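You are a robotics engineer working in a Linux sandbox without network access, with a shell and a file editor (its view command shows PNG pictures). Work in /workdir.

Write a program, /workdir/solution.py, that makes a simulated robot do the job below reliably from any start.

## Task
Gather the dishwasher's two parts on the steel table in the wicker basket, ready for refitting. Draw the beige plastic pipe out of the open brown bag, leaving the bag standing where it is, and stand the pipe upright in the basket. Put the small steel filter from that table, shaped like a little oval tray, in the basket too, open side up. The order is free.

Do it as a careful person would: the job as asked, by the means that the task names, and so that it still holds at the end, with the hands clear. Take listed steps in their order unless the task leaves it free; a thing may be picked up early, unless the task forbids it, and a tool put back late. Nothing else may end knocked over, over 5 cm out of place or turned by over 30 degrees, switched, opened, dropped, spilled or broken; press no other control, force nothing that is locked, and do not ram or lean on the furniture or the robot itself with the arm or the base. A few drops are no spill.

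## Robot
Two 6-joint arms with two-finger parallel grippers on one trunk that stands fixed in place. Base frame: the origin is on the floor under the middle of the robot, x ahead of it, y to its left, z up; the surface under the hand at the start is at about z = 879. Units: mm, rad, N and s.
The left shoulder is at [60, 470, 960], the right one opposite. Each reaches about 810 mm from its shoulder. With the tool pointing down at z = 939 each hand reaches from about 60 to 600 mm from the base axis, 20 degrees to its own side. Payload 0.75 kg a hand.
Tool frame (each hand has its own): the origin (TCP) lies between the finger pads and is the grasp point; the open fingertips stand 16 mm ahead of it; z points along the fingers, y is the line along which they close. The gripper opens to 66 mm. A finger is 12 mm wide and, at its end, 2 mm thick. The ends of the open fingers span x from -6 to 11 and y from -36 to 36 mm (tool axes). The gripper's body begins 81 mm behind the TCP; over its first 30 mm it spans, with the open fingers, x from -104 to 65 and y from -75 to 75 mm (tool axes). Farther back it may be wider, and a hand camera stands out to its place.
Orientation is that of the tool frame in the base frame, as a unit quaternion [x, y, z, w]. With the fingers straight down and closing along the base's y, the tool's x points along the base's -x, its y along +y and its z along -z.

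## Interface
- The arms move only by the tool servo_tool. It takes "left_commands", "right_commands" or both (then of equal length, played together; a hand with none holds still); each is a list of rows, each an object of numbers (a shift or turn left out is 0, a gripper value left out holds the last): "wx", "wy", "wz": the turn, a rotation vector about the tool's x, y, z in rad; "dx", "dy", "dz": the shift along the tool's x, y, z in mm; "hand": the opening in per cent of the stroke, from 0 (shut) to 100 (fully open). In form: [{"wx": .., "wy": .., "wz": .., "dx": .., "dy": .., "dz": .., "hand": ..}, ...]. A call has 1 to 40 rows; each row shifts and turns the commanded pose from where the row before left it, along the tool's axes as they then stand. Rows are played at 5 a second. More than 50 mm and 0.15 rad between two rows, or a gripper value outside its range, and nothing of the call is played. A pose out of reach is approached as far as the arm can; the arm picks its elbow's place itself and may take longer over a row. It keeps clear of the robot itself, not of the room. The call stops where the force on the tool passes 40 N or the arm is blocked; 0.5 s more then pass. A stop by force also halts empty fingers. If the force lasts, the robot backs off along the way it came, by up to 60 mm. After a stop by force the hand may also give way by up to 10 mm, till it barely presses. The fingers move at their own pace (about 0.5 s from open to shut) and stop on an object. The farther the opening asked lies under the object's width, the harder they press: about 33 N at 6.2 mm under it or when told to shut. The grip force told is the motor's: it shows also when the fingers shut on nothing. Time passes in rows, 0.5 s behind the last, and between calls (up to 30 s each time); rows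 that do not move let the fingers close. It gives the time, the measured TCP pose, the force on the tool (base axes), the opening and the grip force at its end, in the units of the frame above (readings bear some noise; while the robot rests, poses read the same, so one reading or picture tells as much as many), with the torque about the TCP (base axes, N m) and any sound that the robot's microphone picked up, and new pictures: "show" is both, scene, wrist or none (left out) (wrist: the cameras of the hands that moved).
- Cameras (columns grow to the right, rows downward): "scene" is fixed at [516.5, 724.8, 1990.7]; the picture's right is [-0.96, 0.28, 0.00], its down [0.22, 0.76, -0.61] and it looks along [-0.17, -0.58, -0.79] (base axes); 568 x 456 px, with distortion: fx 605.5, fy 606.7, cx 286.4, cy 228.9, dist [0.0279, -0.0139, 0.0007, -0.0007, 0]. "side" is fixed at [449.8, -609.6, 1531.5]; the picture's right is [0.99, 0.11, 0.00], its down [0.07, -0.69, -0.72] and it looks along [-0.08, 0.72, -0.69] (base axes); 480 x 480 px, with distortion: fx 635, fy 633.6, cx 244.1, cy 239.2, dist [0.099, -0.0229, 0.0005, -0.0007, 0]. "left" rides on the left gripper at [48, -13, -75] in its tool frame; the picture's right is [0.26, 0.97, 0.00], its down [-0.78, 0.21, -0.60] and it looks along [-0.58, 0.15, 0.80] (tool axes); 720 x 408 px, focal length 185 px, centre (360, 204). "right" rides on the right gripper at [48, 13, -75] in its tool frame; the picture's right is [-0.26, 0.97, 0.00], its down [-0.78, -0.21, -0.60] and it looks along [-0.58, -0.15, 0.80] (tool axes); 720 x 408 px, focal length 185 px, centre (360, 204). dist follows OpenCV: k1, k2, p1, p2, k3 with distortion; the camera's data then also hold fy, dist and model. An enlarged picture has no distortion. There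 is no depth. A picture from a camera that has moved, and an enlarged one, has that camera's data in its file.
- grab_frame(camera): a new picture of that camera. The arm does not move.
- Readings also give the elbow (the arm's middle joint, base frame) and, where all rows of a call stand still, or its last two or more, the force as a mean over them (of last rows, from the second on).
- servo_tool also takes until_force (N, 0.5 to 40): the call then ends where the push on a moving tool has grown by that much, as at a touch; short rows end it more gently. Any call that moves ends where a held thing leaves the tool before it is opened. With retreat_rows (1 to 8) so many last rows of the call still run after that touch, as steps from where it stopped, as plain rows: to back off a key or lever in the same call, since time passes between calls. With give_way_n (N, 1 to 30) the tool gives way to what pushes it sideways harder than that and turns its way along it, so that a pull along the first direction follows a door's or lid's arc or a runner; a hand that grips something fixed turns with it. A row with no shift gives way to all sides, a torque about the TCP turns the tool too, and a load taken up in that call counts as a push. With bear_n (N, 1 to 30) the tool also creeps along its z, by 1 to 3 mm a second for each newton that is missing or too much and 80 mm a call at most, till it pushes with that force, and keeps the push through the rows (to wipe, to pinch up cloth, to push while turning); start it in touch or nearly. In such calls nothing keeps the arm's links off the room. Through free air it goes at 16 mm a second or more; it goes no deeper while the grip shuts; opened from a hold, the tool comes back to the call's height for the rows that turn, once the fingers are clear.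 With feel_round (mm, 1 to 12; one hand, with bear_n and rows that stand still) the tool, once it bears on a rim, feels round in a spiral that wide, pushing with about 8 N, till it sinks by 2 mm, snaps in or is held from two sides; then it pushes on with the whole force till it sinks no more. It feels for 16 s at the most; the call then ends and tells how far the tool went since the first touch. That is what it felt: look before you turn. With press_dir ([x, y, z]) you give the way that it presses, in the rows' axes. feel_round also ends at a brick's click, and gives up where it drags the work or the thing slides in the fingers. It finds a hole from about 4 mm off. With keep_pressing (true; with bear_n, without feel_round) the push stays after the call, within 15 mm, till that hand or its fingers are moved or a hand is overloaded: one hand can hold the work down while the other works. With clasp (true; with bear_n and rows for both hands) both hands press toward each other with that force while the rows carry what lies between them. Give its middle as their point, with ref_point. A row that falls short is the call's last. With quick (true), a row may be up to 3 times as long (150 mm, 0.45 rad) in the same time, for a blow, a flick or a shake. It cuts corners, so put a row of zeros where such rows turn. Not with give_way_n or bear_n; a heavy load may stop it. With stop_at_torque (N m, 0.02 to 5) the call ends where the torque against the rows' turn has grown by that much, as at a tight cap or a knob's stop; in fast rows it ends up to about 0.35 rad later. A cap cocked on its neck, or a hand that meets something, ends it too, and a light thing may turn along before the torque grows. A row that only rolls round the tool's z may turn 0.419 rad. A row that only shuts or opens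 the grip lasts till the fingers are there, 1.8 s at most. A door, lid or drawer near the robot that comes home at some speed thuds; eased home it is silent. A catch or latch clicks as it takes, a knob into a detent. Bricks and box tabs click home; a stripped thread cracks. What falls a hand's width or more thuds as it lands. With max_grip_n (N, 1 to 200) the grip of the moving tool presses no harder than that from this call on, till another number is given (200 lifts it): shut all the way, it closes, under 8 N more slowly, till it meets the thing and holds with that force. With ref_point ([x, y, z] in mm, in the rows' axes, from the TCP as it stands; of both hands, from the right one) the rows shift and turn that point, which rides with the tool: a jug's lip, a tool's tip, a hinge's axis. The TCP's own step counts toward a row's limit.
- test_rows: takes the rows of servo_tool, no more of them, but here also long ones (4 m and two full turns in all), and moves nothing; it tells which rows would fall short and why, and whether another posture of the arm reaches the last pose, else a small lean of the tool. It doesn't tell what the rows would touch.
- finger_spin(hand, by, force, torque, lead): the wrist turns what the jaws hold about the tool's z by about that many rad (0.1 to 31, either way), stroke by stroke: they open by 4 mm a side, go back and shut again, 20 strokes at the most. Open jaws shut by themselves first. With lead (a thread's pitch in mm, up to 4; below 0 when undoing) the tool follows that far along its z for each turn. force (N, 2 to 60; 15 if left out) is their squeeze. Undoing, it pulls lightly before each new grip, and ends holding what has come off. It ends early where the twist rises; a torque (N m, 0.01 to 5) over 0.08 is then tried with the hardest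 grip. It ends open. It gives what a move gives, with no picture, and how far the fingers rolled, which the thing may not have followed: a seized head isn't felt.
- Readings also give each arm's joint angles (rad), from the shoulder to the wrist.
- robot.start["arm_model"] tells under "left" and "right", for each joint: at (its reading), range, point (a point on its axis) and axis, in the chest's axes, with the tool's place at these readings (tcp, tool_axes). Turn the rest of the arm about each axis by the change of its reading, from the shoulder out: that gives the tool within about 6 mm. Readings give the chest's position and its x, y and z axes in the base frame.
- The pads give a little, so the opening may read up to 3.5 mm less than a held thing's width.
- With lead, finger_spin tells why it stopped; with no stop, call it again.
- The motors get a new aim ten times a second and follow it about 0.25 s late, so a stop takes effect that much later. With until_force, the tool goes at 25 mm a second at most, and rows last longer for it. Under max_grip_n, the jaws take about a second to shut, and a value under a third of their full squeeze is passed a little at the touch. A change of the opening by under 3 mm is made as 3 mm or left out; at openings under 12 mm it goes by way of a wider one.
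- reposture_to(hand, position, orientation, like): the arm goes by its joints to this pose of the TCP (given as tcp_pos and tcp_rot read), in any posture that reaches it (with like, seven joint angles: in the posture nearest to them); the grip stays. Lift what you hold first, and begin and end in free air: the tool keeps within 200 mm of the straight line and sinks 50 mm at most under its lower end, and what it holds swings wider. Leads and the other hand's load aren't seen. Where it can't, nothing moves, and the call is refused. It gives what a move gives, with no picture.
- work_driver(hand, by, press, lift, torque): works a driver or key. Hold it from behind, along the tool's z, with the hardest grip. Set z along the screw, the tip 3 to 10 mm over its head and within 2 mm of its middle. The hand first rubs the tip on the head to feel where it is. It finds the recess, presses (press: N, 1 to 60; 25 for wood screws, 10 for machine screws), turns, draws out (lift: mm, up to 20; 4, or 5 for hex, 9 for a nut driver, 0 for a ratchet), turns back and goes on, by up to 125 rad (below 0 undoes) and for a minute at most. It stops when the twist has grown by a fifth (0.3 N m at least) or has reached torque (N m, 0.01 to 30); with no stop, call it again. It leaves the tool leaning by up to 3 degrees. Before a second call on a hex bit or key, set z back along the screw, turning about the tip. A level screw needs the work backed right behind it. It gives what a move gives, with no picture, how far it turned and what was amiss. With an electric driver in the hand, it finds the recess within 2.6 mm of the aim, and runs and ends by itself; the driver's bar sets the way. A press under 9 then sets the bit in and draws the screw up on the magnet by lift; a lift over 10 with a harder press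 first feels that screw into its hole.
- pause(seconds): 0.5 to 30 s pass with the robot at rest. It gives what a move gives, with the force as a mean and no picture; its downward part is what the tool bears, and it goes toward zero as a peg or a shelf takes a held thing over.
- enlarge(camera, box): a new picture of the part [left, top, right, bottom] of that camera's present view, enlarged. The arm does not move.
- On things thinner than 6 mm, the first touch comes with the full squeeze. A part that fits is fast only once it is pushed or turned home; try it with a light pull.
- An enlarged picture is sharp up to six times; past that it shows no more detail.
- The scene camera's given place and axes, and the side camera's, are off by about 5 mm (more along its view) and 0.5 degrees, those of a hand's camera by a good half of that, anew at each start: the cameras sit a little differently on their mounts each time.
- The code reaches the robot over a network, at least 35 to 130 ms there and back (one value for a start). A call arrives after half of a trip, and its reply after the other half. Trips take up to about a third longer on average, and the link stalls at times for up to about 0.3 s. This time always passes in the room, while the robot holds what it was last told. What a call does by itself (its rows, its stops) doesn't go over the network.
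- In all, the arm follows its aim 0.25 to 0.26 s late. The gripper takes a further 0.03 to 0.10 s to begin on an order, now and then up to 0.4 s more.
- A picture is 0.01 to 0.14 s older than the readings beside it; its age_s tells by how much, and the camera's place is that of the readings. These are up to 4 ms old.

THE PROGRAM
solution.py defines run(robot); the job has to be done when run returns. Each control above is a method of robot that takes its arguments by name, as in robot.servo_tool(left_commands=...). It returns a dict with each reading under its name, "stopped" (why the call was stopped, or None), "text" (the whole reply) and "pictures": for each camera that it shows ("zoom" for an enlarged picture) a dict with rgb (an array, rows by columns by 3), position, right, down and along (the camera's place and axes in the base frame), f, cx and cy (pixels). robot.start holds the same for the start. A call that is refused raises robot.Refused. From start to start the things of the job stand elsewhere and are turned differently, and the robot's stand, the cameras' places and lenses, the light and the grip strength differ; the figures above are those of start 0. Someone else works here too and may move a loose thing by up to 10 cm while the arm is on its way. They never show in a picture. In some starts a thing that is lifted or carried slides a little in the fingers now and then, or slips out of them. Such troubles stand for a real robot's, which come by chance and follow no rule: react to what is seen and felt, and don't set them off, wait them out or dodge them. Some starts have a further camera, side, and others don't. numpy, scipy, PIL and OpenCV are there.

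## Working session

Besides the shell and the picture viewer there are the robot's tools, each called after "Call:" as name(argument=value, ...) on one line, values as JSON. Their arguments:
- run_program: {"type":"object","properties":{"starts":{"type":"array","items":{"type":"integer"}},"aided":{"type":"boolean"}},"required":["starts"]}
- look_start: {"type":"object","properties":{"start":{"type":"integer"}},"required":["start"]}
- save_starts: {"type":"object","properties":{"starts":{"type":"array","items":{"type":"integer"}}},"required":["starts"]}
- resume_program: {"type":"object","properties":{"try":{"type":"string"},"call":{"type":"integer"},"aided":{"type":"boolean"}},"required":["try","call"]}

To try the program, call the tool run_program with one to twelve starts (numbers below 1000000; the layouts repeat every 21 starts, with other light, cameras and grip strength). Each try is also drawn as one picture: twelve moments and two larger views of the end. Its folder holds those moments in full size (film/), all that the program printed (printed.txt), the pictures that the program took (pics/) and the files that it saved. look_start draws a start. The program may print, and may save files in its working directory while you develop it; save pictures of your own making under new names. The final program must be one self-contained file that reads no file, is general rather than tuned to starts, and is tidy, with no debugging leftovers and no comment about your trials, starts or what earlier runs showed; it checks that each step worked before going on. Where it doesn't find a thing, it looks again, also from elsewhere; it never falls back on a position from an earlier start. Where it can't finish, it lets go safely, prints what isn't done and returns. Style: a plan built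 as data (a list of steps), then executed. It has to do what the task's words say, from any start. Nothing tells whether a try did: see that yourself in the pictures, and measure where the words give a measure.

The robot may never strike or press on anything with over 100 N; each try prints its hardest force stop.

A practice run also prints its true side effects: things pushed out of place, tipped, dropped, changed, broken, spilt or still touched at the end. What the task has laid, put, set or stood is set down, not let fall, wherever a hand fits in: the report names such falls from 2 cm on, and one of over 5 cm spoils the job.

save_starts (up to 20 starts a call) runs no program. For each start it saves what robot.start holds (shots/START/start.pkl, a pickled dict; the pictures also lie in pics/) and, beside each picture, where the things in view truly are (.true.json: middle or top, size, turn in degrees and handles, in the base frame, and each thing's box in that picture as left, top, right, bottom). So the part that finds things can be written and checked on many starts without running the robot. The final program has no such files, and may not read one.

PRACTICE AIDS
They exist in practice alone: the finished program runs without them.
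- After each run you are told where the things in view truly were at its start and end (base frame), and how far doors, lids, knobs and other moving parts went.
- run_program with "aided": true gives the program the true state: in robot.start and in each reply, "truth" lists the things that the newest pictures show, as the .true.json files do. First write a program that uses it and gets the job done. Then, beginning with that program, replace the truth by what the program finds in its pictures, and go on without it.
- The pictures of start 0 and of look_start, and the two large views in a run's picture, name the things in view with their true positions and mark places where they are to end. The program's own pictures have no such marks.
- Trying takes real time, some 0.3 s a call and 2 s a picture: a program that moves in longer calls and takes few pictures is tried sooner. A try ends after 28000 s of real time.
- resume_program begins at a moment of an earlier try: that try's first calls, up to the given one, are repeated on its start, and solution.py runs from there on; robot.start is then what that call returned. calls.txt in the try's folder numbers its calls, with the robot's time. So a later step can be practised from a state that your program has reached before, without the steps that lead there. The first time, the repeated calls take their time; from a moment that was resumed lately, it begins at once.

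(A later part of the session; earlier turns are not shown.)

```bash
cd /workdir && cat src/e_arm.py src/g_job.py
```

```text
# ---------------------------------------------------------------- moving an arm

class Arm(Linkage):
    """Moves one arm along joint paths and makes up for its sag and friction."""

    def __init__(self, robot, hand, readings):
        super().__init__(hand)
        self.robot, self.readings = robot, readings
        self.goal = self.command = self.joints
        self.learned = np.zeros((2, 6))
        self.levelled = False
        self.load = self.taken_at = None

    @property
    def joints(self):
        return np.delete(self.readings[self.hand + "_joint angles"], 2)

    @property
    def tool(self):
        return self.pose(self.joints)

    @property
    def opening(self):
        return self.readings[self.hand + "_width"]

    def lead(self, q, direction=0):
        """How far each joint's command must lead for the joint to arrive at q, moving that way."""
        tool, wrist, _ = self.chain(q)
        lever = np.hypot(*((tool.pos + wrist) / 2 - self.shoulder)[:2])
        down, up = self.learned + 1e-3 * np.array([[-3, -10 - 0.072 * lever, -18, -4, -8, -5], [3, -5, 5, 4, 4, 5]])
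        return (up + down) / 2 + direction * (up - down) / 2

    def take_in(self, reply):
        """Note a reply; False if the arm did not get to where it was sent."""
        self.readings.update(reply)
        followed = not reply["stopped"] and "short" not in reply["text"]
        if not followed:
            self.goal, self.command = self.joints, self.joints + self.lead(self.joints)
        if self.load is not None and ("left the tool" in (reply["stopped"] or "") or self.opening < 0.6):
            self.load = None
            raise Setback(f"the load slipped out of the {self.hand} hand")
        return followed

    def play(self, commands, opening=None, **options):
        """Send joint commands as rows of the tool."""
        rows = []
        for command in commands:
            step = self.chain(self.command)[0].inverse() @ self.chain(command)[0]
            count = int(max(np.linalg.norm(step.pos) / 40, Rotation.from_matrix(step.rot).magnitude() / 0.13)) + 1
            poses = self.chain(np.linspace(self.command, command, count + 1))[0]
            steps = Pose(poses.pos[:-1], poses.rot[:-1]).inverse() @ Pose(poses.pos[1:], poses.rot[1:])
            for values in np.c_[steps.pos, Rotation.from_matrix(steps.rot).as_rotvec()].tolist():
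                rows.append(dict(zip(("dx", "dy", "dz", "wx", "wy", "wz"), values)))
            self.command = command
        if opening is not None:
            rows[0]["hand"] = 100.0 * opening / FULL_OPENING
        return all(self.take_in(self.robot.servo_tool(**{self.hand + "_commands": rows[first:first + 40]}, **options))
                   for first in range(0, len(rows), 40))

    def trace(self, path):
        """Follow a list of joint angles and come to rest at the last."""
        commands, last = [], self.joints
        for q in path:
            direction = np.sign(q - last) * (np.abs(q - last) > 0.0015)
            last = np.where(direction != 0, q, last)
            if not commands:
                commands.append(self.joints + self.lead(q, direction))
            commands.append(q + self.lead(q, direction))
        self.goal = q
        if not self.play(commands + [commands[-1]] * 2 + [q + self.lead(q)]):
            return False
        miss = 0.7 * np.clip(q - self.joints, -0.015, 0.015)
        self.learned = 0.8 * self.learned + [miss * (direction < 0), miss * (direction > 0)]
        return True

    def line(self, target, step):
        """Joint angles along the straight line to a pose of the tool."""
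        start = self.pose(self.goal)
        spin = Rotation.from_matrix(start.rot.T @ target.rot).as_rotvec()
        count = int(max(np.linalg.norm(target.pos - start.pos) / step, np.linalg.norm(spin) / 0.1)) + 1
        share = np.linspace(0, 1, count + 1)[1:, None]
        path, spare = self.solve(Pose(start.pos + share * (target.pos - start.pos),
                                      start.rot @ Rotation.from_rotvec(share * spin).as_matrix()))
        if spare[-1] < -6 or np.abs(np.diff(path, axis=0, prepend=self.goal[None])).max() > 1.5:
            raise Setback(f"a place is out of the {self.hand} arm's reach")
        return path

    def move(self, target, step=25.0, within=8.0, arrivals=3):
        """Take the tool to a pose. Friction alone can set off a force stop, so go on while there is headway."""
        nearest, fruitless = np.inf, 0
        while fruitless < 4:
            arrivals -= self.trace(self.line(target, step))
            off = self.tool.inverse() @ target
            miss = max(np.linalg.norm(off.pos), 50 * Rotation.from_matrix(off.rot).magnitude())
            if miss < within or (miss < 12 and (arrivals <= 0 or fruitless >= 2)):
                return
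            fruitless = 0 if miss < nearest - 2 else fruitless + 1
            nearest, step = min(nearest, miss), min(step, 8.0)
        raise Setback(f"the {self.hand} arm is held up")

    def swing(self, q):
        """Go by the joints to a posture in free air."""
        for attempt in range(6):
            command = q + self.lead(q)
            tool = self.chain(command)[0]
            try:
                reply = self.robot.reposture_to(
                    hand=self.hand, position=tool.pos.tolist(), like=np.insert(command, 2, 0.0).tolist(),
                    orientation=Rotation.from_matrix(tool.rot).as_quat().tolist())
                self.goal, self.command = q, command
                arrived = self.take_in(reply)
            except self.robot.Refused:
                arrived = False
            if not arrived:
                count = int(np.abs(q - self.goal).max() / 0.04) + 1
                arrived = self.trace(np.linspace(self.goal, q, count + 1)[1:])
            if arrived and np.abs(self.joints - q).max() < 0.15:
                return
        raise Setback(f"the {self.hand} arm is held up")

    def set_fingers(self, opening, force=None):
        self.play([self.command] * 4, opening, **({"max_grip_n": force} if force else {}))


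# ---------------------------------------------------------------- the job

PARK_LEFT, LOOK_HEADINGS = 0.8, (-0.6, -0.95, -0.25)


class Job:
    """What is known of the table, and the steps of the plan."""

    def __init__(self, robot):
        self.robot, readings = robot, dict(robot.start)
        self.left, self.right = Arm(robot, "left", readings), Arm(robot, "right", readings)
        self.cameras = robot.start["pictures"]
        self.grey = {camera: grey_balance(picture) for camera, picture in self.cameras.items()}
        self.basket = self.bag = self.pan = self.tray = self.pipe = self.target = None

    # ------------------------------------------------------------ looking

    def fixed_view(self, camera):
        """The table, enlarged, without what the arms hide."""
        corners = vector(*np.meshgrid(np.add(WORK_X, [-60, 60]), WORK_Y, [TABLE, TABLE + PIPE.height])).reshape(-1, 3)
        pixels = np.stack(View(self.cameras[camera], 0.0).project(corners), -1)
        box = np.clip([pixels.min(0), pixels.max(0)], 0, self.cameras[camera]["rgb"].shape[1::-1])
        try:
            picture = self.robot.enlarge(camera=camera, box=box.astype(int).ravel().tolist())["pictures"]["zoom"]
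        except self.robot.Refused:
            picture = self.robot.grab_frame(camera=camera)["pictures"][camera]
        view = View(picture, self.grey[camera])
        for arm in (self.left, self.right):
            tool, wrist, elbow = arm.chain(arm.joints)
            view.hide(tool.carry(np.vstack(arm.parts(FULL_OPENING))))
            for link in ([arm.shoulder, elbow], [elbow, wrist]):
                view.hide(np.array(link), 40.0)
        return view

    def hand_view(self, arm):
        """A picture from the hand, levelled by the room's edges, which also tells how the hand truly points."""
        view = View(self.robot.grab_frame(camera=arm.hand)["pictures"][arm.hand], self.grey[arm.hand], 6.0)
        mount = arm.chain(arm.joints)[0].inverse() @ view.camera
        view.camera = arm.tool @ mount
        for part in arm.parts(round(arm.opening))[:3]:
            view.hide(arm.tool.carry(part))
        skew = room_skew(view, 3 if arm.levelled else 10)
        if skew is not None:
            arm.skew, arm.levelled = skew @ arm.skew, True
            view.camera = arm.tool @ mount
        return view

    def overlook(self, heading):
        self.left.swing(self.left.folded(heading, z=1130.0, pitch=1.1))
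        return self.hand_view(self.left)

    def viewpoints(self):
        """The fixed cameras, then the left hand's camera from several places."""
        for camera in ("scene", "side"):
            if camera in self.cameras:
                yield self.fixed_view(camera)
        for heading in LOOK_HEADINGS:
            yield self.overlook(heading)

    def find(self, thing, views, allowed=None):
        """Search view after view, until a sighting is sure."""
        best = None
        for view in views:
            seen = thing.find(view, allowed)
            if best is None or seen.trust > best[0].trust:
                best = seen, view
            if seen.trust > thing.sure:
                break
        if best[0].trust < 0.8 * thing.sure:
            raise Setback(f"the {thing.name} is not to be seen")
        return best[0].pose, best[1]

    def move_basket(self, pose):
        """Note a new sighting of the basket; what stands in it goes along."""
        if self.basket is not None:
            pose = upright(*pose.pos, self.basket.yaw + wrapped(2 * (pose.yaw - self.basket.yaw)) / 2)
            shift = pose @ self.basket.inverse()
            self.tray, self.pipe = (shift @ thing if self.holds(thing) else thing for thing in (self.tray, self.pipe))
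        self.basket = pose

    def holds(self, thing):
        """Whether the middle of a thing lies within the basket's wall."""
        return thing is not None and wall_gap(self.basket, thing.pos) > 10

    def follow_basket(self, view, reach=0.0, slack=5.0):
        """Refine the basket's place in a hand's view; False if it is plainly not there any more."""
        seen = THE_BASKET.near(view, self.basket, reach) if reach else THE_BASKET.track(view, self.basket, slack)
        if seen.share > 0.17 and seen.match > 0.6:
            self.move_basket(seen.pose)
        return seen.share < 0.17 or seen.match > 0.45

    def follow_tray(self, view, reach=0.0):
        """Refine the filter's place; False if it is not seen where it was."""
        seen = THE_FILTER.near(view, self.tray, reach) if reach else THE_FILTER.track(view, self.tray, 4.0)
        found = seen.share > 0.35 and seen.match > 0.58
        if found:
            self.tray = seen.pose
        return found

    def survey(self, *names):
        """Find the basket and the other named things afresh."""
        copies = iter(tee(self.viewpoints(), 4))
        basket, view = self.find(THE_BASKET, next(copies))
        self.move_basket(basket)
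        if "filter" in names:
            self.tray, other = self.find(THE_FILTER, next(copies))
            again = THE_BASKET.near(other, self.basket, 20.0)
            if other is not view and again.match > 0.6 and again.share > 0.4:
                self.tray = self.basket @ again.pose.inverse() @ self.tray
        elif self.holds(self.tray):
            self.follow_tray(view)
        if "bag" in names:
            self.bag, view = self.find(THE_BAG, next(copies), lambda spots: BASKET.across(self.basket, spots) > 10)
            self.pipe = upright(*self.bag.pos + PIPE_OVER_BAG * UP)

    def obstacles(self, *more):
        known = [(BASKET, self.basket), (BAG, self.bag), (PAN, self.pan), *more]
        return [(shape, pose) for shape, pose in known if pose is not None]

    # ------------------------------------------------------------ postures

    def fold(self, arm, heading):
        """Draw the hand in toward its shoulder, low enough for the hood, and turn it to a heading."""
        here, radius = arm.bearing(arm.tool.pos), np.hypot(*(arm.tool.pos - arm.shoulder)[:2])
        if arm is self.right and abs(arm.joints[5]) < 1.5:
            arm.swing(arm.folded(here, radius, 1070.0, 0.9))
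        arm.swing(arm.folded(here))
        arm.swing(arm.folded(heading))

    def park_right(self):
        return -0.3 if self.cameras["scene"]["position"][1] > 0 else -0.9

    def turned_over(self, q):
        """The folded posture from which the right hand, camera on top, goes on to q."""
        posture = self.right.folded(q[0], z=1060.0, pitch=0.5)
        posture[5] = 2.9 * np.sign(q[5])
        return posture

    def clear_view(self):
        self.fold(self.left, PARK_LEFT)
        self.fold(self.right, self.park_right())

    def withdraw_left(self):
        arm = self.left
        if arm.tool.pos[2] < 1030:
            arm.move(arm.raised(arm.tool, 1045 - arm.tool.pos[2]), step=15)
        if abs(arm.bearing(arm.tool.pos) - PARK_LEFT) > 0.1:
            arm.swing(arm.folded(np.clip(arm.bearing(arm.tool.pos), -0.6, PARK_LEFT), z=1130.0, pitch=1.1))
            arm.swing(arm.folded(PARK_LEFT))

    def withdraw_right(self):
        arm = self.right
        if arm.load is not None:
            self.lift_pipe()
        elif arm.tool.rot[2, 0] > 0:
            if np.linalg.norm((arm.tool.pos - self.pipe.pos)[:2]) < 90:
                arm.set_fingers(FULL_OPENING)
                away = backed_off(arm.tool, 60.0, 0.0)
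                arm.move(away.moved(UP * np.clip(1095 - away.pos[2], -60, 45)), step=15)
            waist = arm.joints[0]
            arm.swing(self.turned_over(arm.joints))
            arm.swing(arm.folded(waist))
            arm.swing(arm.folded(self.park_right()))

    def withdraw(self):
        self.withdraw_left()
        self.withdraw_right()

    # ------------------------------------------------------------ the filter

    def filter_is_in(self):
        return (self.left.load is None and self.holds(self.tray) and self.tray.tilt < 0.2
                and abs(self.tray.pos[2] - in_basket(self.basket, FILTER, 0, 0)[2]) < 12
                and wall_gap(self.basket, self.tray.carry(FILTER.ring(16))).min() > -6)

    def find_filter(self):
        self.survey(*["filter"] * (self.left.load is None), *["bag"] * (self.bag is None))

    def reach_for_filter(self):
        """Come over the filter by stages, looking again at each."""
        arm = self.left
        view = self.overlook(np.clip(arm.bearing(self.tray.pos) - 0.15, -0.9, -0.3))
        self.follow_basket(view, reach=24.0)
        self.follow_tray(view, reach=30.0)
        pan = THE_PAN.find(view, lambda spots: (FILTER.across(self.tray, spots) > 70) & (BASKET.across(self.basket, spots) > 70))
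        self.pan = pan.pose if pan.trust > 0.8 * THE_PAN.sure else self.pan
        for _ in range(2):
            grip = plan_filter_grip(arm, self.tray, self.basket, self.obstacles((PIPE, self.pipe)))
            above = arm.raised(self.tray @ grip, 130)
            if np.linalg.norm(above.pos - arm.tool.pos) < 12:
                break
            arm.swing(arm.solve(above)[0])
            view = self.hand_view(arm)
            if not self.follow_tray(view, reach=30.0):
                raise Setback("the filter is not where it was")
            self.follow_basket(view)
        arm.set_fingers(PINCH_OPENING)
        for rise in (60, 33):
            arm.move(arm.raised(self.tray @ grip, rise), within=4)
            if not self.follow_tray(self.hand_view(arm)):
                raise Setback("the filter is not where it was")
        self.target = grip

    def pinch_filter(self):
        arm = self.left
        arm.move(arm.raised(self.tray @ self.target, 0), step=10, within=3)
        arm.set_fingers(0.0, force=20.0)
        if not 1.0 < arm.opening < 9.0:
            arm.set_fingers(RELEASE_OPENING)
            raise Setback("the fingers missed the filter's wall")
        grip = self.tray.inverse() @ arm.tool
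        arm.taken_at = arm.tool
        arm.load = Pose(grip.pos + self.target.rot[:, 1] * (self.target.rot[:, 1] @ (self.target.pos - grip.pos)),
                        turn("ZX", np.arctan2(-self.target.rot[0, 1], self.target.rot[1, 1]), 0.0)
                        @ aim(0.0, np.arctan2(-grip.rot[2, 2], -grip.rot[2, 0])))
        self.tray = None
        arm.move(arm.raised(arm.tool, 125), step=15)

    def carry_filter(self):
        """Bring the filter over its spot in the basket, looking again on the way down."""
        arm = self.left
        for rise, step in ((115, 25), (75, 12)):
            pose = plan_filter_place(arm, arm.load, self.basket, self.obstacles((PIPE, self.pipe)))
            spot = self.basket.inverse() @ pose
            above = arm.raised(pose @ arm.load, rise)
            if np.linalg.norm(above.pos - arm.tool.pos) > 30 and rise < 100:
                arm.move(arm.raised(pose @ arm.load, 115))
            arm.move(above, step=step, within=5)
            view = self.hand_view(arm)
            view.hide((arm.tool @ arm.load.inverse()).carry(FILTER.hull()), 8.0)
            if not self.follow_basket(view):
                raise Setback("the basket is not where it was")
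        self.target = self.basket @ spot

    def set_filter_down(self):
        arm = self.left
        tool = self.target @ arm.load
        arm.move(arm.raised(tool, 35), step=12, within=4)
        arm.move(arm.raised(tool, 1), step=8, within=3, arrivals=2)
        arm.load, self.tray = None, None
        arm.set_fingers(RELEASE_OPENING)
        arm.move(arm.raised(tool, 75), step=12)
        view = self.hand_view(arm)
        self.follow_basket(view)
        rough = THE_FILTER.near(view, upright(*self.target.pos, self.target.yaw), 16.0)
        seen = THE_FILTER.track(view, rough.pose, 3.0, tilt=0.05)
        if seen.share > 0.35 and seen.match > 0.58:
            self.tray = seen.pose
        self.withdraw_left()

    # ------------------------------------------------------------ the pipe

    def pipe_is_in(self):
        return (self.right.load is None and self.holds(self.pipe) and self.pipe.tilt < 0.1
                and abs(self.pipe.pos[2] - in_basket(self.basket, PIPE, 0, 0)[2]) < 12)

    def find_pipe(self):
        self.survey(*["bag"] * (self.right.load is None))

    def right_obstacles(self):
        return self.obstacles() + dishwasher(self.bag)

    def tray_inside(self):
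        return self.tray.righted() if self.holds(self.tray) else None

    def follow_cap(self, view, reach=0.0):
        seen = THE_CAP.near(view, self.pipe, reach) if reach else THE_CAP.track(view, self.pipe, 4.0)
        if seen.share < 0.5 or seen.match < 0.6:
            raise Setback("the pipe is not where it was")
        self.pipe = seen.pose

    def reach_for_pipe(self):
        """Come to the cap from the side by stages, looking again at each."""
        arm = self.right
        tool = plan_pipe_take(arm, self.pipe.pos, self.basket, self.tray_inside(), self.right_obstacles())
        far = arm.solve(backed_off(tool, 105.0, 50.0))[0]
        arm.swing(arm.folded(far[0]))
        arm.swing(self.turned_over(far))
        arm.swing(far)
        arm.set_fingers(FULL_OPENING)
        view, before = self.hand_view(arm), self.pipe
        self.follow_cap(view, reach=40.0)
        self.follow_basket(view, reach=24.0)
        bag = THE_BAG.track(view, self.bag.moved(self.pipe.pos - before.pos))
        self.bag = bag.pose
        tool = plan_pipe_take(arm, self.pipe.pos, self.basket, self.tray_inside(), self.right_obstacles())
        self.target = self.pipe.inverse() @ tool
        for distance, rise in ((STAND_OFF, 15.0), (25.0, 4.0)):
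            arm.move(backed_off(self.pipe @ self.target, distance, rise), step=15, within=4)
            self.follow_cap(self.hand_view(arm))

    def grasp_pipe(self):
        arm = self.right
        arm.move(self.pipe @ self.target, step=10, within=3)
        self.follow_cap(self.hand_view(arm))
        if np.linalg.norm((self.pipe @ self.target).pos - arm.tool.pos) > 3.5:
            arm.move(self.pipe @ self.target, step=6, within=3)
        arm.set_fingers(0.0, force=15.0)
        if not 28.0 < arm.opening < 45.0:
            raise Setback("the fingers missed the pipe")
        arm.load, arm.taken_at = self.pipe.inverse() @ arm.tool, arm.tool
        self.lift_pipe()

    def lift_pipe(self):
        """Straight up, until the foot is over the bag's mouth or the arm is at full stretch."""
        arm = self.right
        rise = np.linspace(0, self.bag.pos[2] + 20 + PIPE.height - (arm.tool @ arm.load.inverse()).pos[2], 30)
        start = arm.pose(arm.goal)
        spare = arm.solve(Pose(start.pos + rise[:, None] * UP, start.rot))[1]
        arm.move(start.moved(rise[np.flatnonzero(spare >= min(spare[0], -2.0))[-1]] * UP), step=10, within=4)

    def measure_load(self, view):
        """See how the pipe lies in the fingers now, and leave it out of the view."""
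        arm = self.right
        cap = THE_CAP.near(view, arm.tool @ arm.load.inverse(), 10.0)
        if cap.match < 0.5:
            cap.pose = arm.tool @ arm.load.inverse()
        seen = fit(view, pipe_look, cap.pose, [0.7, 0.7, 0.7, 0.04, 0.04, 0], [3.0, 1.5, 0.7])
        pipe = seen.pose if seen.match > 0.4 else cap.pose
        grip = pipe.inverse() @ arm.tool
        arm.load = Pose(np.zeros(3), turn("Z", -np.arctan2(grip.rot[0, 1], -grip.rot[1, 1]))) @ grip
        view.hide(pipe.carry(PIPE.hull()))
        return pipe

    def carry_pipe(self):
        """Bring the pipe's foot over its spot in the basket, looking again on the way down."""
        arm = self.right
        view = self.hand_view(arm)
        pipe = self.measure_load(view)
        self.follow_basket(view, slack=3.0)
        foot = pipe.pos - PIPE.height * pipe.rot[:, 2]
        if BAG.distance(self.bag, foot[None])[0] < 10:
            self.lift_pipe()
        tool = plan_pipe_place(arm, arm.load, self.basket, self.tray_inside(), self.right_obstacles())
        level = np.linspace(arm.tool.pos[2], tool.pos[2] + 80, 30)
        spare = arm.solve(Pose(vector(*tool.pos[:2], level), tool.rot))[1]
        arm.move(Pose(vector(*tool.pos[:2], level[np.minimum(spare, 0).argmax()]), tool.rot), step=20)
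        arm.move(tool.moved(78 * UP), step=15, within=4)
        view = self.hand_view(arm)
        self.measure_load(view)
        if not self.follow_basket(view, slack=3.0):
            raise Setback("the basket is not where it was")
        spot = (tool @ arm.load.inverse()).pos
        self.target = plan_pipe_place(arm, arm.load, self.basket, self.tray_inside(), self.right_obstacles())
        arm.move(self.target.moved(78 * UP), step=15, within=4)

    def stand_pipe(self):
        arm = self.right
        arm.move(self.target.moved(18 * UP), step=10, within=3)
        arm.move(self.target.moved(-2 * UP), step=4, within=3, arrivals=1)
        self.pipe, arm.load = arm.tool @ arm.load.inverse(), None
        arm.set_fingers(45.0)
        arm.set_fingers(FULL_OPENING)
        arm.move(backed_off(self.target), step=12)
        view, expected, self.pipe = self.hand_view(arm), self.pipe, None
        self.follow_basket(view)
        cap = THE_CAP.near(view, upright(*expected.pos), 16.0)
        seen = THE_PIPE.track(view, cap.pose, 1.5, tilt=0.03)
        self.pipe = seen.pose if seen.match > 0.4 else None
        if self.pipe is None:
            self.pipe = expected
            raise Setback("the pipe is not seen standing")
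        self.withdraw_right()

    # ------------------------------------------------------------ giving up

    def let_go(self):
        """Put what is still held back where it was taken, and open the fingers there."""
        for arm, opening in ((self.left, RELEASE_OPENING), (self.right, FULL_OPENING)):
            if arm.load is not None:
                arm.move(arm.raised(arm.taken_at, max(arm.tool.pos[2] - arm.taken_at.pos[2], 0)))
                arm.move(arm.taken_at, step=8, within=4)
                arm.load = None
                arm.set_fingers(opening)


# ---------------------------------------------------------------- the plan

@dataclass(frozen=True)
class Step:
    """An action, and the hand that must be empty for it, if any."""
    name: str
    action: Callable
    empty_hand: str = ""


@dataclass(frozen=True)
class Goal:
    """Steps that are gone through, after a setback from the top again, until the goal is seen to be reached."""
    name: str
    reached: Callable
    steps: tuple


PLAN = [
    Goal("the filter lies in the basket, open side up", Job.filter_is_in, (
        Step("find the filter and the basket", Job.find_filter),
        Step("reach for the filter", Job.reach_for_filter, "left"),
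        Step("pinch the filter and lift it", Job.pinch_filter, "left"),
        Step("carry the filter over the basket", Job.carry_filter),
        Step("set the filter down", Job.set_filter_down))),
    Goal("the pipe stands upright in the basket", Job.pipe_is_in, (
        Step("find the pipe and the basket", Job.find_pipe),
        Step("reach for the pipe", Job.reach_for_pipe, "right"),
        Step("draw the pipe out", Job.grasp_pipe, "right"),
        Step("carry the pipe over the basket", Job.carry_pipe),
        Step("stand the pipe", Job.stand_pipe))),
]
ATTEMPTS = 6


def attempt(name, action, job):
    """Run an action; False, with the reason printed, if it meets a setback."""
    try:
        action(job)
        return True
    except (Setback, job.robot.Refused) as setback:
        print(f"{name}: {setback}")
        return False


def pursue(goal, job):
    for _ in range(ATTEMPTS):
        for step in goal.steps:
            if step.empty_hand and getattr(job, step.empty_hand).load is not None:
                continue
            if not attempt(step.name, step.action, job):
                break
            if goal.reached(job):
                return True
        attempt("withdraw", Job.withdraw, job)
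    attempt("let go", Job.let_go, job)
    attempt("withdraw", Job.withdraw, job)
    return False


def run(robot):
    job = Job(robot)
    attempt("clear the view", Job.clear_view, job)
    for goal in PLAN:
        print(("Done: " if pursue(goal, job) else "NOT DONE: ") + goal.name)
```

```bash
cd /workdir && cat src/f_vis.py; cat dev_log.py
```

```text
# ---------------------------------------------------------------- reading a picture

def grey_balance(picture):
    """Log of red over blue for the grey things that fill most of a picture."""
    rgb = picture["rgb"].astype(np.float32)
    usable = (rgb.max(2) < 240) & (rgb.min(2) > 25)
    return float(np.median(np.log((rgb[..., 0] + 4) / (rgb[..., 2] + 4))[usable])) if usable.any() else 0.0


class View:
    """One picture, read at points of the room. Hidden points read as NaN."""

    def __init__(self, picture, grey, height_doubt=0.0):
        self.picture, self.height_doubt, self.cache = picture, height_doubt, {}
        left, _, right = np.linalg.svd(np.c_[picture["right"], picture["down"], picture["along"]])
        self.camera = Pose(np.array(picture["position"], float), left @ right)
        red, green, blue = np.moveaxis(picture["rgb"].astype(np.float32), -1, 0)
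        warmth, redness = (cv2.GaussianBlur(np.log((red + 4) / (other + 4)), (0, 0), 0.8) - share * grey
                           for other, share in ((blue, 1.0), (green, 0.4)))
        self.hidden = np.zeros(red.shape, np.uint8)
        self.channels = {"light": np.log((red + green + blue) / 3 + 12),
                         "glow": np.log(np.maximum(red - float(np.exp(grey)) * blue, 0) + 25),
                         "warm": np.clip((warmth - 0.2) / 0.3, 0, 1),
                         "tinted": np.clip((np.abs(warmth) - 0.25) / 0.2, 0, 1),
                         "yellow": np.clip((warmth - 3 * redness - 0.15) / 0.2, 0, 1) * (warmth > 0.6) * (green > 50)}

    def project(self, points):
        """Column and row of each point, counted from the middle of the first pixel."""
        lens = self.picture
        local = ((points - self.camera.pos) @ self.camera.rot).astype(np.float32)
        depth = np.maximum(local[..., 2], 1.0)
        x, y = local[..., 0] / depth, local[..., 1] / depth
        if "dist" in lens:
            square = np.minimum(x * x + y * y, 1.0)
            stretch = 1 + square * (float(lens["dist"][0]) + square * float(lens["dist"][1]))
            x, y = x * stretch, y * stretch
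        return (x * float(lens["f"]) + float(lens["cx"] - 0.5),
                y * float(lens.get("fy", lens["f"])) + float(lens["cy"] - 0.5))

    def rays(self, pixels):
        """Directions in which pixels of an undistorted picture look."""
        flat = (pixels + 0.5 - [self.picture["cx"], self.picture["cy"]]) / self.picture["f"]
        return vector(flat[..., 0], flat[..., 1], 1.0) @ self.camera.rot.T

    def scale(self, point):
        """Pixels to the millimetre on a level surface at a point."""
        sight = point - self.camera.pos
        slant = np.sqrt(max(abs(sight[2]) / np.linalg.norm(sight), 0.3))
        return self.picture["f"] * slant / max(sight @ self.camera.rot[:, 2], 0.6 * np.linalg.norm(sight), 40.0)

    def hide(self, points, margin=3.0):
        """Leave out what lies behind the convex hull of these points."""
        spread = (points[:, None] + margin * np.vstack([np.eye(3), -np.eye(3)])).reshape(-1, 3)
        pixels = np.clip(np.stack(self.project(spread), -1), -2e4, 2e4)
        cv2.fillConvexPoly(self.hidden, cv2.convexHull(pixels.astype(np.int32)), 1)
        self.cache.clear()

    def layer(self, channel, blur, slope):
        """A blurred channel, or its gradient scaled so that every clear edge counts about 1."""
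        blur = 1.4 ** max(0, round(np.log(blur) / np.log(1.4)))
        if (channel, blur, slope) not in self.cache:
            layer = cv2.GaussianBlur(self.channels[channel], (0, 0), 0.8 * blur)
            if slope:
                layer = 2.5 * blur * np.dstack(np.gradient(layer)[::-1])
                steep = np.linalg.norm(layer, axis=2)
                layer /= (0.5 * steep + 0.7 * np.sqrt(cv2.GaussianBlur(steep**2, (0, 0), 2.5 * blur)) + 0.05)[..., None]
            layer[self.hidden > 0] = np.nan
            self.cache[channel, blur, slope] = layer.astype(np.float32)
        return self.cache[channel, blur, slope]

    def read(self, channel, blur, columns, rows, slope=False):
        return cv2.remap(self.layer(channel, blur, slope), columns, rows, cv2.INTER_LINEAR, borderValue=(np.nan,) * 4)

    def patch(self, points, channel, blur):
        return self.read(channel, blur, *self.project(points))

    def edge(self, curve, blur, **channels):
        """How well a curve lies on an edge in the best of the channels.

        A channel's value tells where it is higher: 1 left of the curve, -1 right of it, 0 either side.
        """
        columns, rows = self.project(curve)
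        run_x, run_y = np.gradient(columns, axis=-1), np.gradient(rows, axis=-1)
        length, matches = np.hypot(run_x, run_y) + 1e-6, []
        for channel, side in channels.items():
            slope_x, slope_y = np.moveaxis(self.read(channel, blur, columns, rows, slope=True), -1, 0)
            across, along = slope_x * run_y - slope_y * run_x, np.abs(slope_x * run_x + slope_y * run_y)
            matches.append(np.maximum((side * across if side else np.abs(across)) - 0.7 * along, -0.3 * length))
        return np.max(matches, axis=0) / length


def room_skew(view, degrees):
    """Turn of up to so many degrees that brings the room's straight edges onto the base axes; None if unclear."""
    grey = cv2.cvtColor(view.picture["rgb"], cv2.COLOR_RGB2GRAY)
    found = cv2.createLineSegmentDetector(cv2.LSD_REFINE_STD, 0.8, 0.7, 1.0).detect(
        (255 * (grey / 255) ** 0.6).astype(np.uint8))[0]
    ends = np.zeros((0, 2, 2)) if found is None else found.reshape(-1, 2, 2)
    lengths = np.linalg.norm(ends[:, 1] - ends[:, 0], axis=1)
    column, row = np.clip(ends.mean(1).astype(int), 0, np.array(grey.shape[::-1]) - 1).T
    usable = (lengths > 14) & (view.hidden[row, column] == 0)
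    if usable.sum() < 15:
        return None
    rays = view.rays(ends[usable])
    normals, weights = unit(np.cross(rays[:, 0], rays[:, 1])), np.minimum(lengths[usable], 120)
    trials = Rotation.from_rotvec(np.radians(np.indices([2 * degrees + 1] * 3).reshape(3, -1).T - degrees)).as_matrix()
    skew = trials[(np.exp(-(np.abs(trials @ normals.T).min(1) / 0.014) ** 2) @ weights).argmax()]
    for tolerance in (0.015, 0.012, 0.008, 0.008, 0.006, 0.006):
        turned = normals @ skew.T
        nearest = np.eye(3)[np.abs(turned).argmin(1)]
        errors, slopes = (turned * nearest).sum(1), np.cross(turned, nearest)
        trust = weights * np.exp(-(errors / tolerance) ** 2 / 2)
        firmness = slopes.T @ (slopes * trust[:, None]) + 10 * np.eye(3)
        skew = Rotation.from_rotvec(np.linalg.solve(firmness, -slopes.T @ (trust * errors))).as_matrix() @ skew
    return skew if trust.sum() > 0.28 * weights.sum() and np.linalg.eigvalsh(firmness)[0] > 70 else None


# ---------------------------------------------------------------- what the things look like
# A look lists weighted cues for a batch of poses. A perfect match of all of them adds up to about 1.

def weighted(weight, cues):
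    return [(weight * share, cue) for share, cue in cues]


def tray_look(mouth, flange, count):
    """The look of a steel tray: a light flange round walls that are mostly darker, all of it grey."""
    lines = mouth.ring(count, depth=1.0), flange.ring(count, depth=1.0), mouth.ring(10, 6.0)

    def look(view, pose, blur):
        inner, outer, inside = map(pose.carry, lines)
        return [(0.3, view.edge(inner, blur, light=-1)), (0.3, view.edge(inner, blur, light=0)),
                (0.4, view.edge(outer, blur, light=0, glow=-1)), (-0.6, view.patch(inside, "tinted", blur))]
    return look


filter_look = tray_look(Shape(89.0, 64.0, 24.0), Shape(101.0, 76.0, 21.0), 32)
pan_look = tray_look(Shape(298.5, 149.5, 24.0), Shape(326.0, 177.0, 20.0), 48)
BASKET_LINES = BASKET.ring(48, -0.7, 2.5), BASKET.ring(48, 7.5, 2.5), BASKET.ring(24, 4.0), BASKET.ring(10, 30.0, 55.0)
BAG_SIDES = np.vstack([BAG.ring(14, 1.0, depth) for depth in (25.0, 50.0, 75.0)])
BAG_NORMALS = np.tile(unit(BAG.ring(14, 1.0) - BAG.ring(14, 3.0)), (3, 1))
BAG_PRINT = vector(*np.meshgrid([-24, -8, 8, 24], [-1, 1], [-50, -62, -74])).reshape(-1, 3) * [1, BAG.width / 2, 1]
BAG_MOUTH = BAG.ring(10, 14.0)


def basket_look(view, pose, blur):
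    """A glowing band of a rim round a warm floor."""
    outer, inner, rim, floor = map(pose.carry, BASKET_LINES)
    return [(0.55, view.edge(outer, blur, glow=1)), (0.25, view.edge(inner, blur, glow=-1, light=-1)),
            (0.15, view.patch(rim, "warm", blur)), (0.1, view.patch(floor, "warm", blur))]


def arc(view, pose, radius, depth, angles):
    """Points on a circle round the pipe's axis; angles count from the side that faces the camera."""
    axis = pose.rot[:, None, :, 2]
    right = unit(np.cross(axis, view.camera.pos - pose.pos[:, None]))
    angles = np.asarray(angles)[..., None]
    return (pose.pos[:, None] - np.asarray(depth)[..., None] * axis
            + radius * (np.cos(angles) * np.cross(right, axis) + np.sin(angles) * right))


def flanks(view, pose, radius, depths):
    """The two lines that bound a round part of the pipe as the camera sees it."""
    away = np.linalg.norm(np.cross(pose.rot[:, :, 2], view.camera.pos - pose.pos), axis=-1, keepdims=True)
    angle = np.arccos(radius / np.maximum(away, 1.05 * radius))
    return arc(view, pose, radius, depths[::-1], angle), arc(view, pose, radius, depths, -angle)


def cap_look(view, pose, blur):
    """The pipe's cap: a light disc over a shaded side."""
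    return [(0.4, view.edge(arc(view, pose, 20, 0, np.linspace(-1.3, 1.3, 10)), blur, light=1)),
            (0.4, view.edge(arc(view, pose, 20, 0, np.linspace(1.6, 4.7, 10)), blur, light=0)),
            *((0.1, view.edge(line, blur, light=0)) for line in flanks(view, pose, 20, np.linspace(3, 18, 4))),
            (-0.5, view.patch(arc(view, pose, 10, 0, np.arange(6.0)), "tinted", blur))]


def past_cap(view, pose, points):
    """1 for points of the pipe that its own cap does not hide, else NaN."""
    eye, local = (view.camera.pos - pose.pos)[:, None] @ pose.rot, (points - pose.pos[:, None]) @ pose.rot
    crossing = eye + (local - eye) * eye[..., 2:] / (eye - local)[..., 2:]
    return np.where(np.linalg.norm(crossing, axis=-1) > PIPE.corner + 2, 1.0, np.nan)


def pipe_look(view, pose, blur):
    """The whole pipe: cap, shaft and the black ring near its foot."""
    shaft = flanks(view, pose, 17, np.linspace(30, 155, 14))
    ring = arc(view, pose, 19.5, 161, np.linspace(-1.3, 1.3, 10))
    return [*weighted(0.4, cap_look(view, pose, blur)),
            *((0.22, view.edge(line, blur, light=0, glow=-1) * past_cap(view, pose, line)) for line in shaft),
            (0.16, view.edge(ring, blur, light=1) * past_cap(view, pose, ring))]


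def bag_look(view, pose, blur):
    """Brown sides with yellow print under a pale mouth, from which the cap may stand out."""
    sides, back = pose.carry(BAG_SIDES), np.swapaxes(pose.rot, -1, -2)
    facing = np.maximum((BAG_NORMALS @ back * unit(view.camera.pos - sides)).sum(-1), 0)
    across = (sides[:, :14] * np.cross(UP, view.camera.pos - pose.pos)[:, None]).sum(-1)
    right, left = (np.take_along_axis(sides, index[:, None, None], 1) for index in (across.argmax(1), across.argmin(1)))
    rise = UP * np.linspace(-100, 10, 8)[:, None]
    text = pose.carry(BAG_PRINT)
    readable = ((BAG_PRINT * [0, 1, 0]) @ back * (view.camera.pos - text)).sum(-1) > 0
    return [(0.25, view.patch(sides, "warm", blur) * facing / (facing.mean(-1, keepdims=True) + 0.01)),
            (0.15, view.edge(right + rise, blur, warm=1)), (0.15, view.edge(left + rise[::-1], blur, warm=1)),
            (0.2, 2 * readable * np.minimum(3 * view.patch(text, "yellow", max(blur, 5 * view.scale(pose.pos.mean(0)))), 1)),
            (-0.3, view.patch(pose.carry(BAG_MOUTH), "warm", blur)),
            *weighted(0.25, cap_look(view, pose.moved(PIPE_OVER_BAG * UP), blur))]


# ---------------------------------------------------------------- finding things

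@dataclass
class Sighting:
    """A pose, its score, and the share of the thing that is in view there."""
    pose: Pose
    score: float
    share: float

    @property
    def match(self):
        """The score of what is in view."""
        return self.score / max(self.share, 0.15)

    @property
    def trust(self):
        """The score, with some allowance for what is hidden."""
        return self.score / np.sqrt(max(self.share, 0.15))


def rate(view, look, poses, blur):
    return sum(weight * np.nan_to_num(cue).mean(-1) for weight, cue in look(view, poses, blur))


def nudged(pose, rows):
    """The pose shifted and turned about its origin by rows of x, y, z and a rotation vector."""
    return Pose(pose.pos + rows[..., :3], Rotation.from_rotvec(rows[..., 3:]).as_matrix() @ pose.rot)


def fit(view, look, guess, spread, blurs, tries=120, rounds=6):
    """The best match within about `spread` of a guess, sharpening through blurs given in mm."""
    spread, row = np.array(spread, float), np.zeros(6)
    for stage, blur in enumerate(np.array(blurs) * view.scale(guess.pos)):
        def score(rows):
            return rate(view, look, nudged(guess, rows), blur) - 0.004 * np.square(rows / (spread + 1e-6)).sum(-1)
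        row = maximise(score, row, spread * 0.55**stage, tries, rounds)[0]
    cues = look(view, nudged(guess, row[None]), blur)
    return Sighting(nudged(guess, row), sum(weight * np.nan_to_num(cue).mean() for weight, cue in cues),
                    np.average([np.isfinite(cue).mean() for _, cue in cues], weights=[max(cue[0], 0) for cue in cues]))


def search(view, look, xs, ys, z, step, rotations, turn_spread, allowed=None, keep=5):
    """The best match over a grid of places and orientations."""
    spots = vector(*np.mgrid[xs[0]:xs[1] + 1:step, ys[0]:ys[1] + 1:step].reshape(2, -1), z)
    spots = spots[allowed(spots)] if allowed and allowed(spots).any() else spots
    blur = 0.55 * step * view.scale(spots.mean(0))
    scores = np.array([rate(view, look, Pose(spots, rot[None]), blur) for rot in rotations])
    best, found = scores.max(0), []
    for _ in range(keep):
        index = best.argmax()
        found.append(fit(view, look, Pose(spots[index], rotations[scores[:, index].argmax()]),
                         [0.7 * step, 0.7 * step, view.height_doubt, 0, 0, turn_spread],
                         [0.4 * step, 0.15 * step], 60, 5))
        best[np.linalg.norm(spots - spots[index], axis=1) < 3 * step] = -np.inf
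    return max(found, key=lambda seen: seen.trust)


def held_pipe(view, guess):
    """The pipe between the fingers, where it may have slid and swung a little: first its cap, then its lean."""
    seen = max((fit(view, cap_look, guess @ upright(0.0, 0.0, slide), [4, 4, 5, 0.07, 0.07, 0], [2.5, 1.2, 0.7])
                for slide in (-16.0, -8.0, 0.0, 8.0)), key=lambda seen: seen.trust)
    leans = np.c_[np.zeros((289, 3)), vector(*np.mgrid[-8:9, -8:9].reshape(2, -1) * 0.03, 0.0)]
    scores = rate(view, pipe_look, nudged(seen.pose, leans), 1.2 * view.scale(guess.pos))
    starts = [guess, *(nudged(seen.pose, lean) for lean in leans[np.argsort(-scores)[:3]])]
    return max((fit(view, pipe_look, start, [1.5, 1.5, 1.5, 0.025, 0.025, 0], [1.2, 0.7]) for start in starts),
               key=lambda seen: seen.trust)


@dataclass(frozen=True)
class Thing:
    """How to find a thing: the grid to search on, and the trust from which a sighting is sure."""
    name: str
    shape: Shape
    look: Callable
    step: float
    yaws: int
    sure: float

    def find(self, view, allowed=None):
        """Search the whole table."""
        return search(view, self.look, WORK_X, (WORK_Y[0], WORK_Y[1] + self.shape.width / 2),
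                      TABLE + self.shape.height, self.step,
                      turn("Z", np.arange(self.yaws) * np.pi / self.yaws), 2.0 / self.yaws, allowed)

    def near(self, view, guess, reach):
        """Search round a guess, keeping its orientation."""
        (x, y, z), step = guess.pos, self.step / 1.5
        reach = step * np.ceil(reach / step)
        rough = search(view, self.look, (x - reach, x + reach), (y - reach, y + reach), z, step,
                       guess.rot[None], 0.5 / self.yaws, keep=3)
        return self.track(view, rough.pose, 3.0)

    def track(self, view, guess, slack=5.0, tilt=0.0):
        """Refine a guess that is good to about `slack` mm."""
        return fit(view, self.look, guess, [slack, slack, min(view.height_doubt, slack), tilt, tilt,
                                            slack / self.shape.length], [0.8 * slack, 0.4 * slack, 0.7])


THE_BASKET = Thing("basket", BASKET, basket_look, 12.0, 18, 0.6)
THE_BAG = Thing("bag", BAG, bag_look, 8.0, 6, 0.5)
THE_FILTER = Thing("filter", FILTER, filter_look, 6.0, 10, 0.62)
THE_PAN = Thing("pan", PAN, pan_look, 12.0, 18, 0.42)
THE_CAP = Thing("pipe", PIPE, cap_look, 5.0, 1, 0.62)
THE_PIPE = Thing("pipe", PIPE, pipe_look, 5.0, 1, 0.45)




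# ======== development harness (not part of the final program)
import pickle, time, traceback
np.set_printoptions(precision=2,suppress=True,linewidth=200)
NAMES=dict(pipe='dishwasher overflow pipe',basket='bread basket',filter='dishwasher filter',bag='bag of sugar',pan='long steel pan')
_out=[]
def note(*a): _out.append(' '.join(str(x) for x in a))
_print=print
def print(*a): note('>>',*a); _print(*a)
class Logger:
    def __init__(s,robot):
        s._r=robot; s.start=robot.start; s.Refused=robot.Refused
        if DROP_SIDE: s.start=dict(s.start,pictures={k:v for k,v in s.start['pictures'].items() if k!='side'})
        s.log=[('start',None,robot.start)]; s.truth={}; s.t=0; s.note(robot.start)
    def note(s,r):
        t=r.get('truth') or []
        if isinstance(t,dict): t=t.get('things',t)
        s.truth.update({x['name']:x for x in t}); s.t=r.get('time',s.t)
    def __getattr__(s,name):
        def call(**kw):
            try: r=getattr(s._r,name)(**kw)
            except s.Refused as e:
                note('   REFUSED',name,e); raise
            s.log.append((name,kw,r)); s.note(r)
            if r.get('stopped') or 'short' in r['text']: note('   STOP',len(s.log)-1,name,(r.get('stopped') or r['text'][:400].replace('\n',' | '))[:100])
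            return r
        return call
_marks=[]; _depth=[0]; _R=[None]
def _wrap(name):
    f=getattr(Thing,name)
    def g(self,view,*a,**k):
        _depth[0]+=1
        try: r=f(self,view,*a,**k)
        finally: _depth[0]-=1
        if not _depth[0]:
            R=_R[0]; i=[j for j,(n,kw,rep) in enumerate(R.log) if any(p is view.picture for p in (rep.get('pictures') or {}).values())]
            d='' if name=='find' else 'moved %s'%(r.pose.pos-a[0].pos).round(1)
            note('     %s %s #%s'%(name,self.name,i),'match %.2f share %.2f trust %.2f'%(r.match,r.share,r.trust),r.pose.pos.round(),'yaw %.0f tilt %.1f'%(np.degrees(r.pose.yaw),np.degrees(r.pose.tilt)),d)
            _marks.append((i,self.name,r.pose.pos,r.pose.rot,view.camera.pos,view.camera.rot))
        return r
    setattr(Thing,name,g)
for _n in ('find','near','track'): _wrap(_n)
_attempt=attempt
def attempt(name,action,job):
    R=job.robot; note('==',name,'#%d t%.1f'%(len(R.log),R.t)); ok=_attempt(name,action,job)
    for a in (job.left,job.right):
        if np.abs(a.joints-getattr(a,'_last',0)).max()>.02:
            note('   end',a.hand,a.tool.pos.round(),'w',a.opening,'skew',np.degrees(Rotation.from_matrix(a.skew).as_rotvec()).round(1),'load',None if a.load is None else (a.load.pos.round(1),'tilt %.1f'%np.degrees((a.tool@a.load.inverse()).tilt)))
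        a._last=a.joints
    if R.truth: note('   truth',*[(k,t['centre'],t['yaw'],t['tilt'],t['foot_top_z'][0]) for k,n in NAMES.items() if k!='pan' and n in R.truth for t in [R.truth[n]]])
    return ok
_run=run
def run(robot):
    R=_R[0]=Logger(robot); _out.clear(); _marks.clear()
    try: _run(R)
    except Exception: print(traceback.format_exc())
    finally:
        pickle.dump(R.log,open('log.pkl','wb')); pickle.dump(_marks,open('marks.pkl','wb')); open('notes.txt','w').write('\n'.join(_out)+'\n')
```

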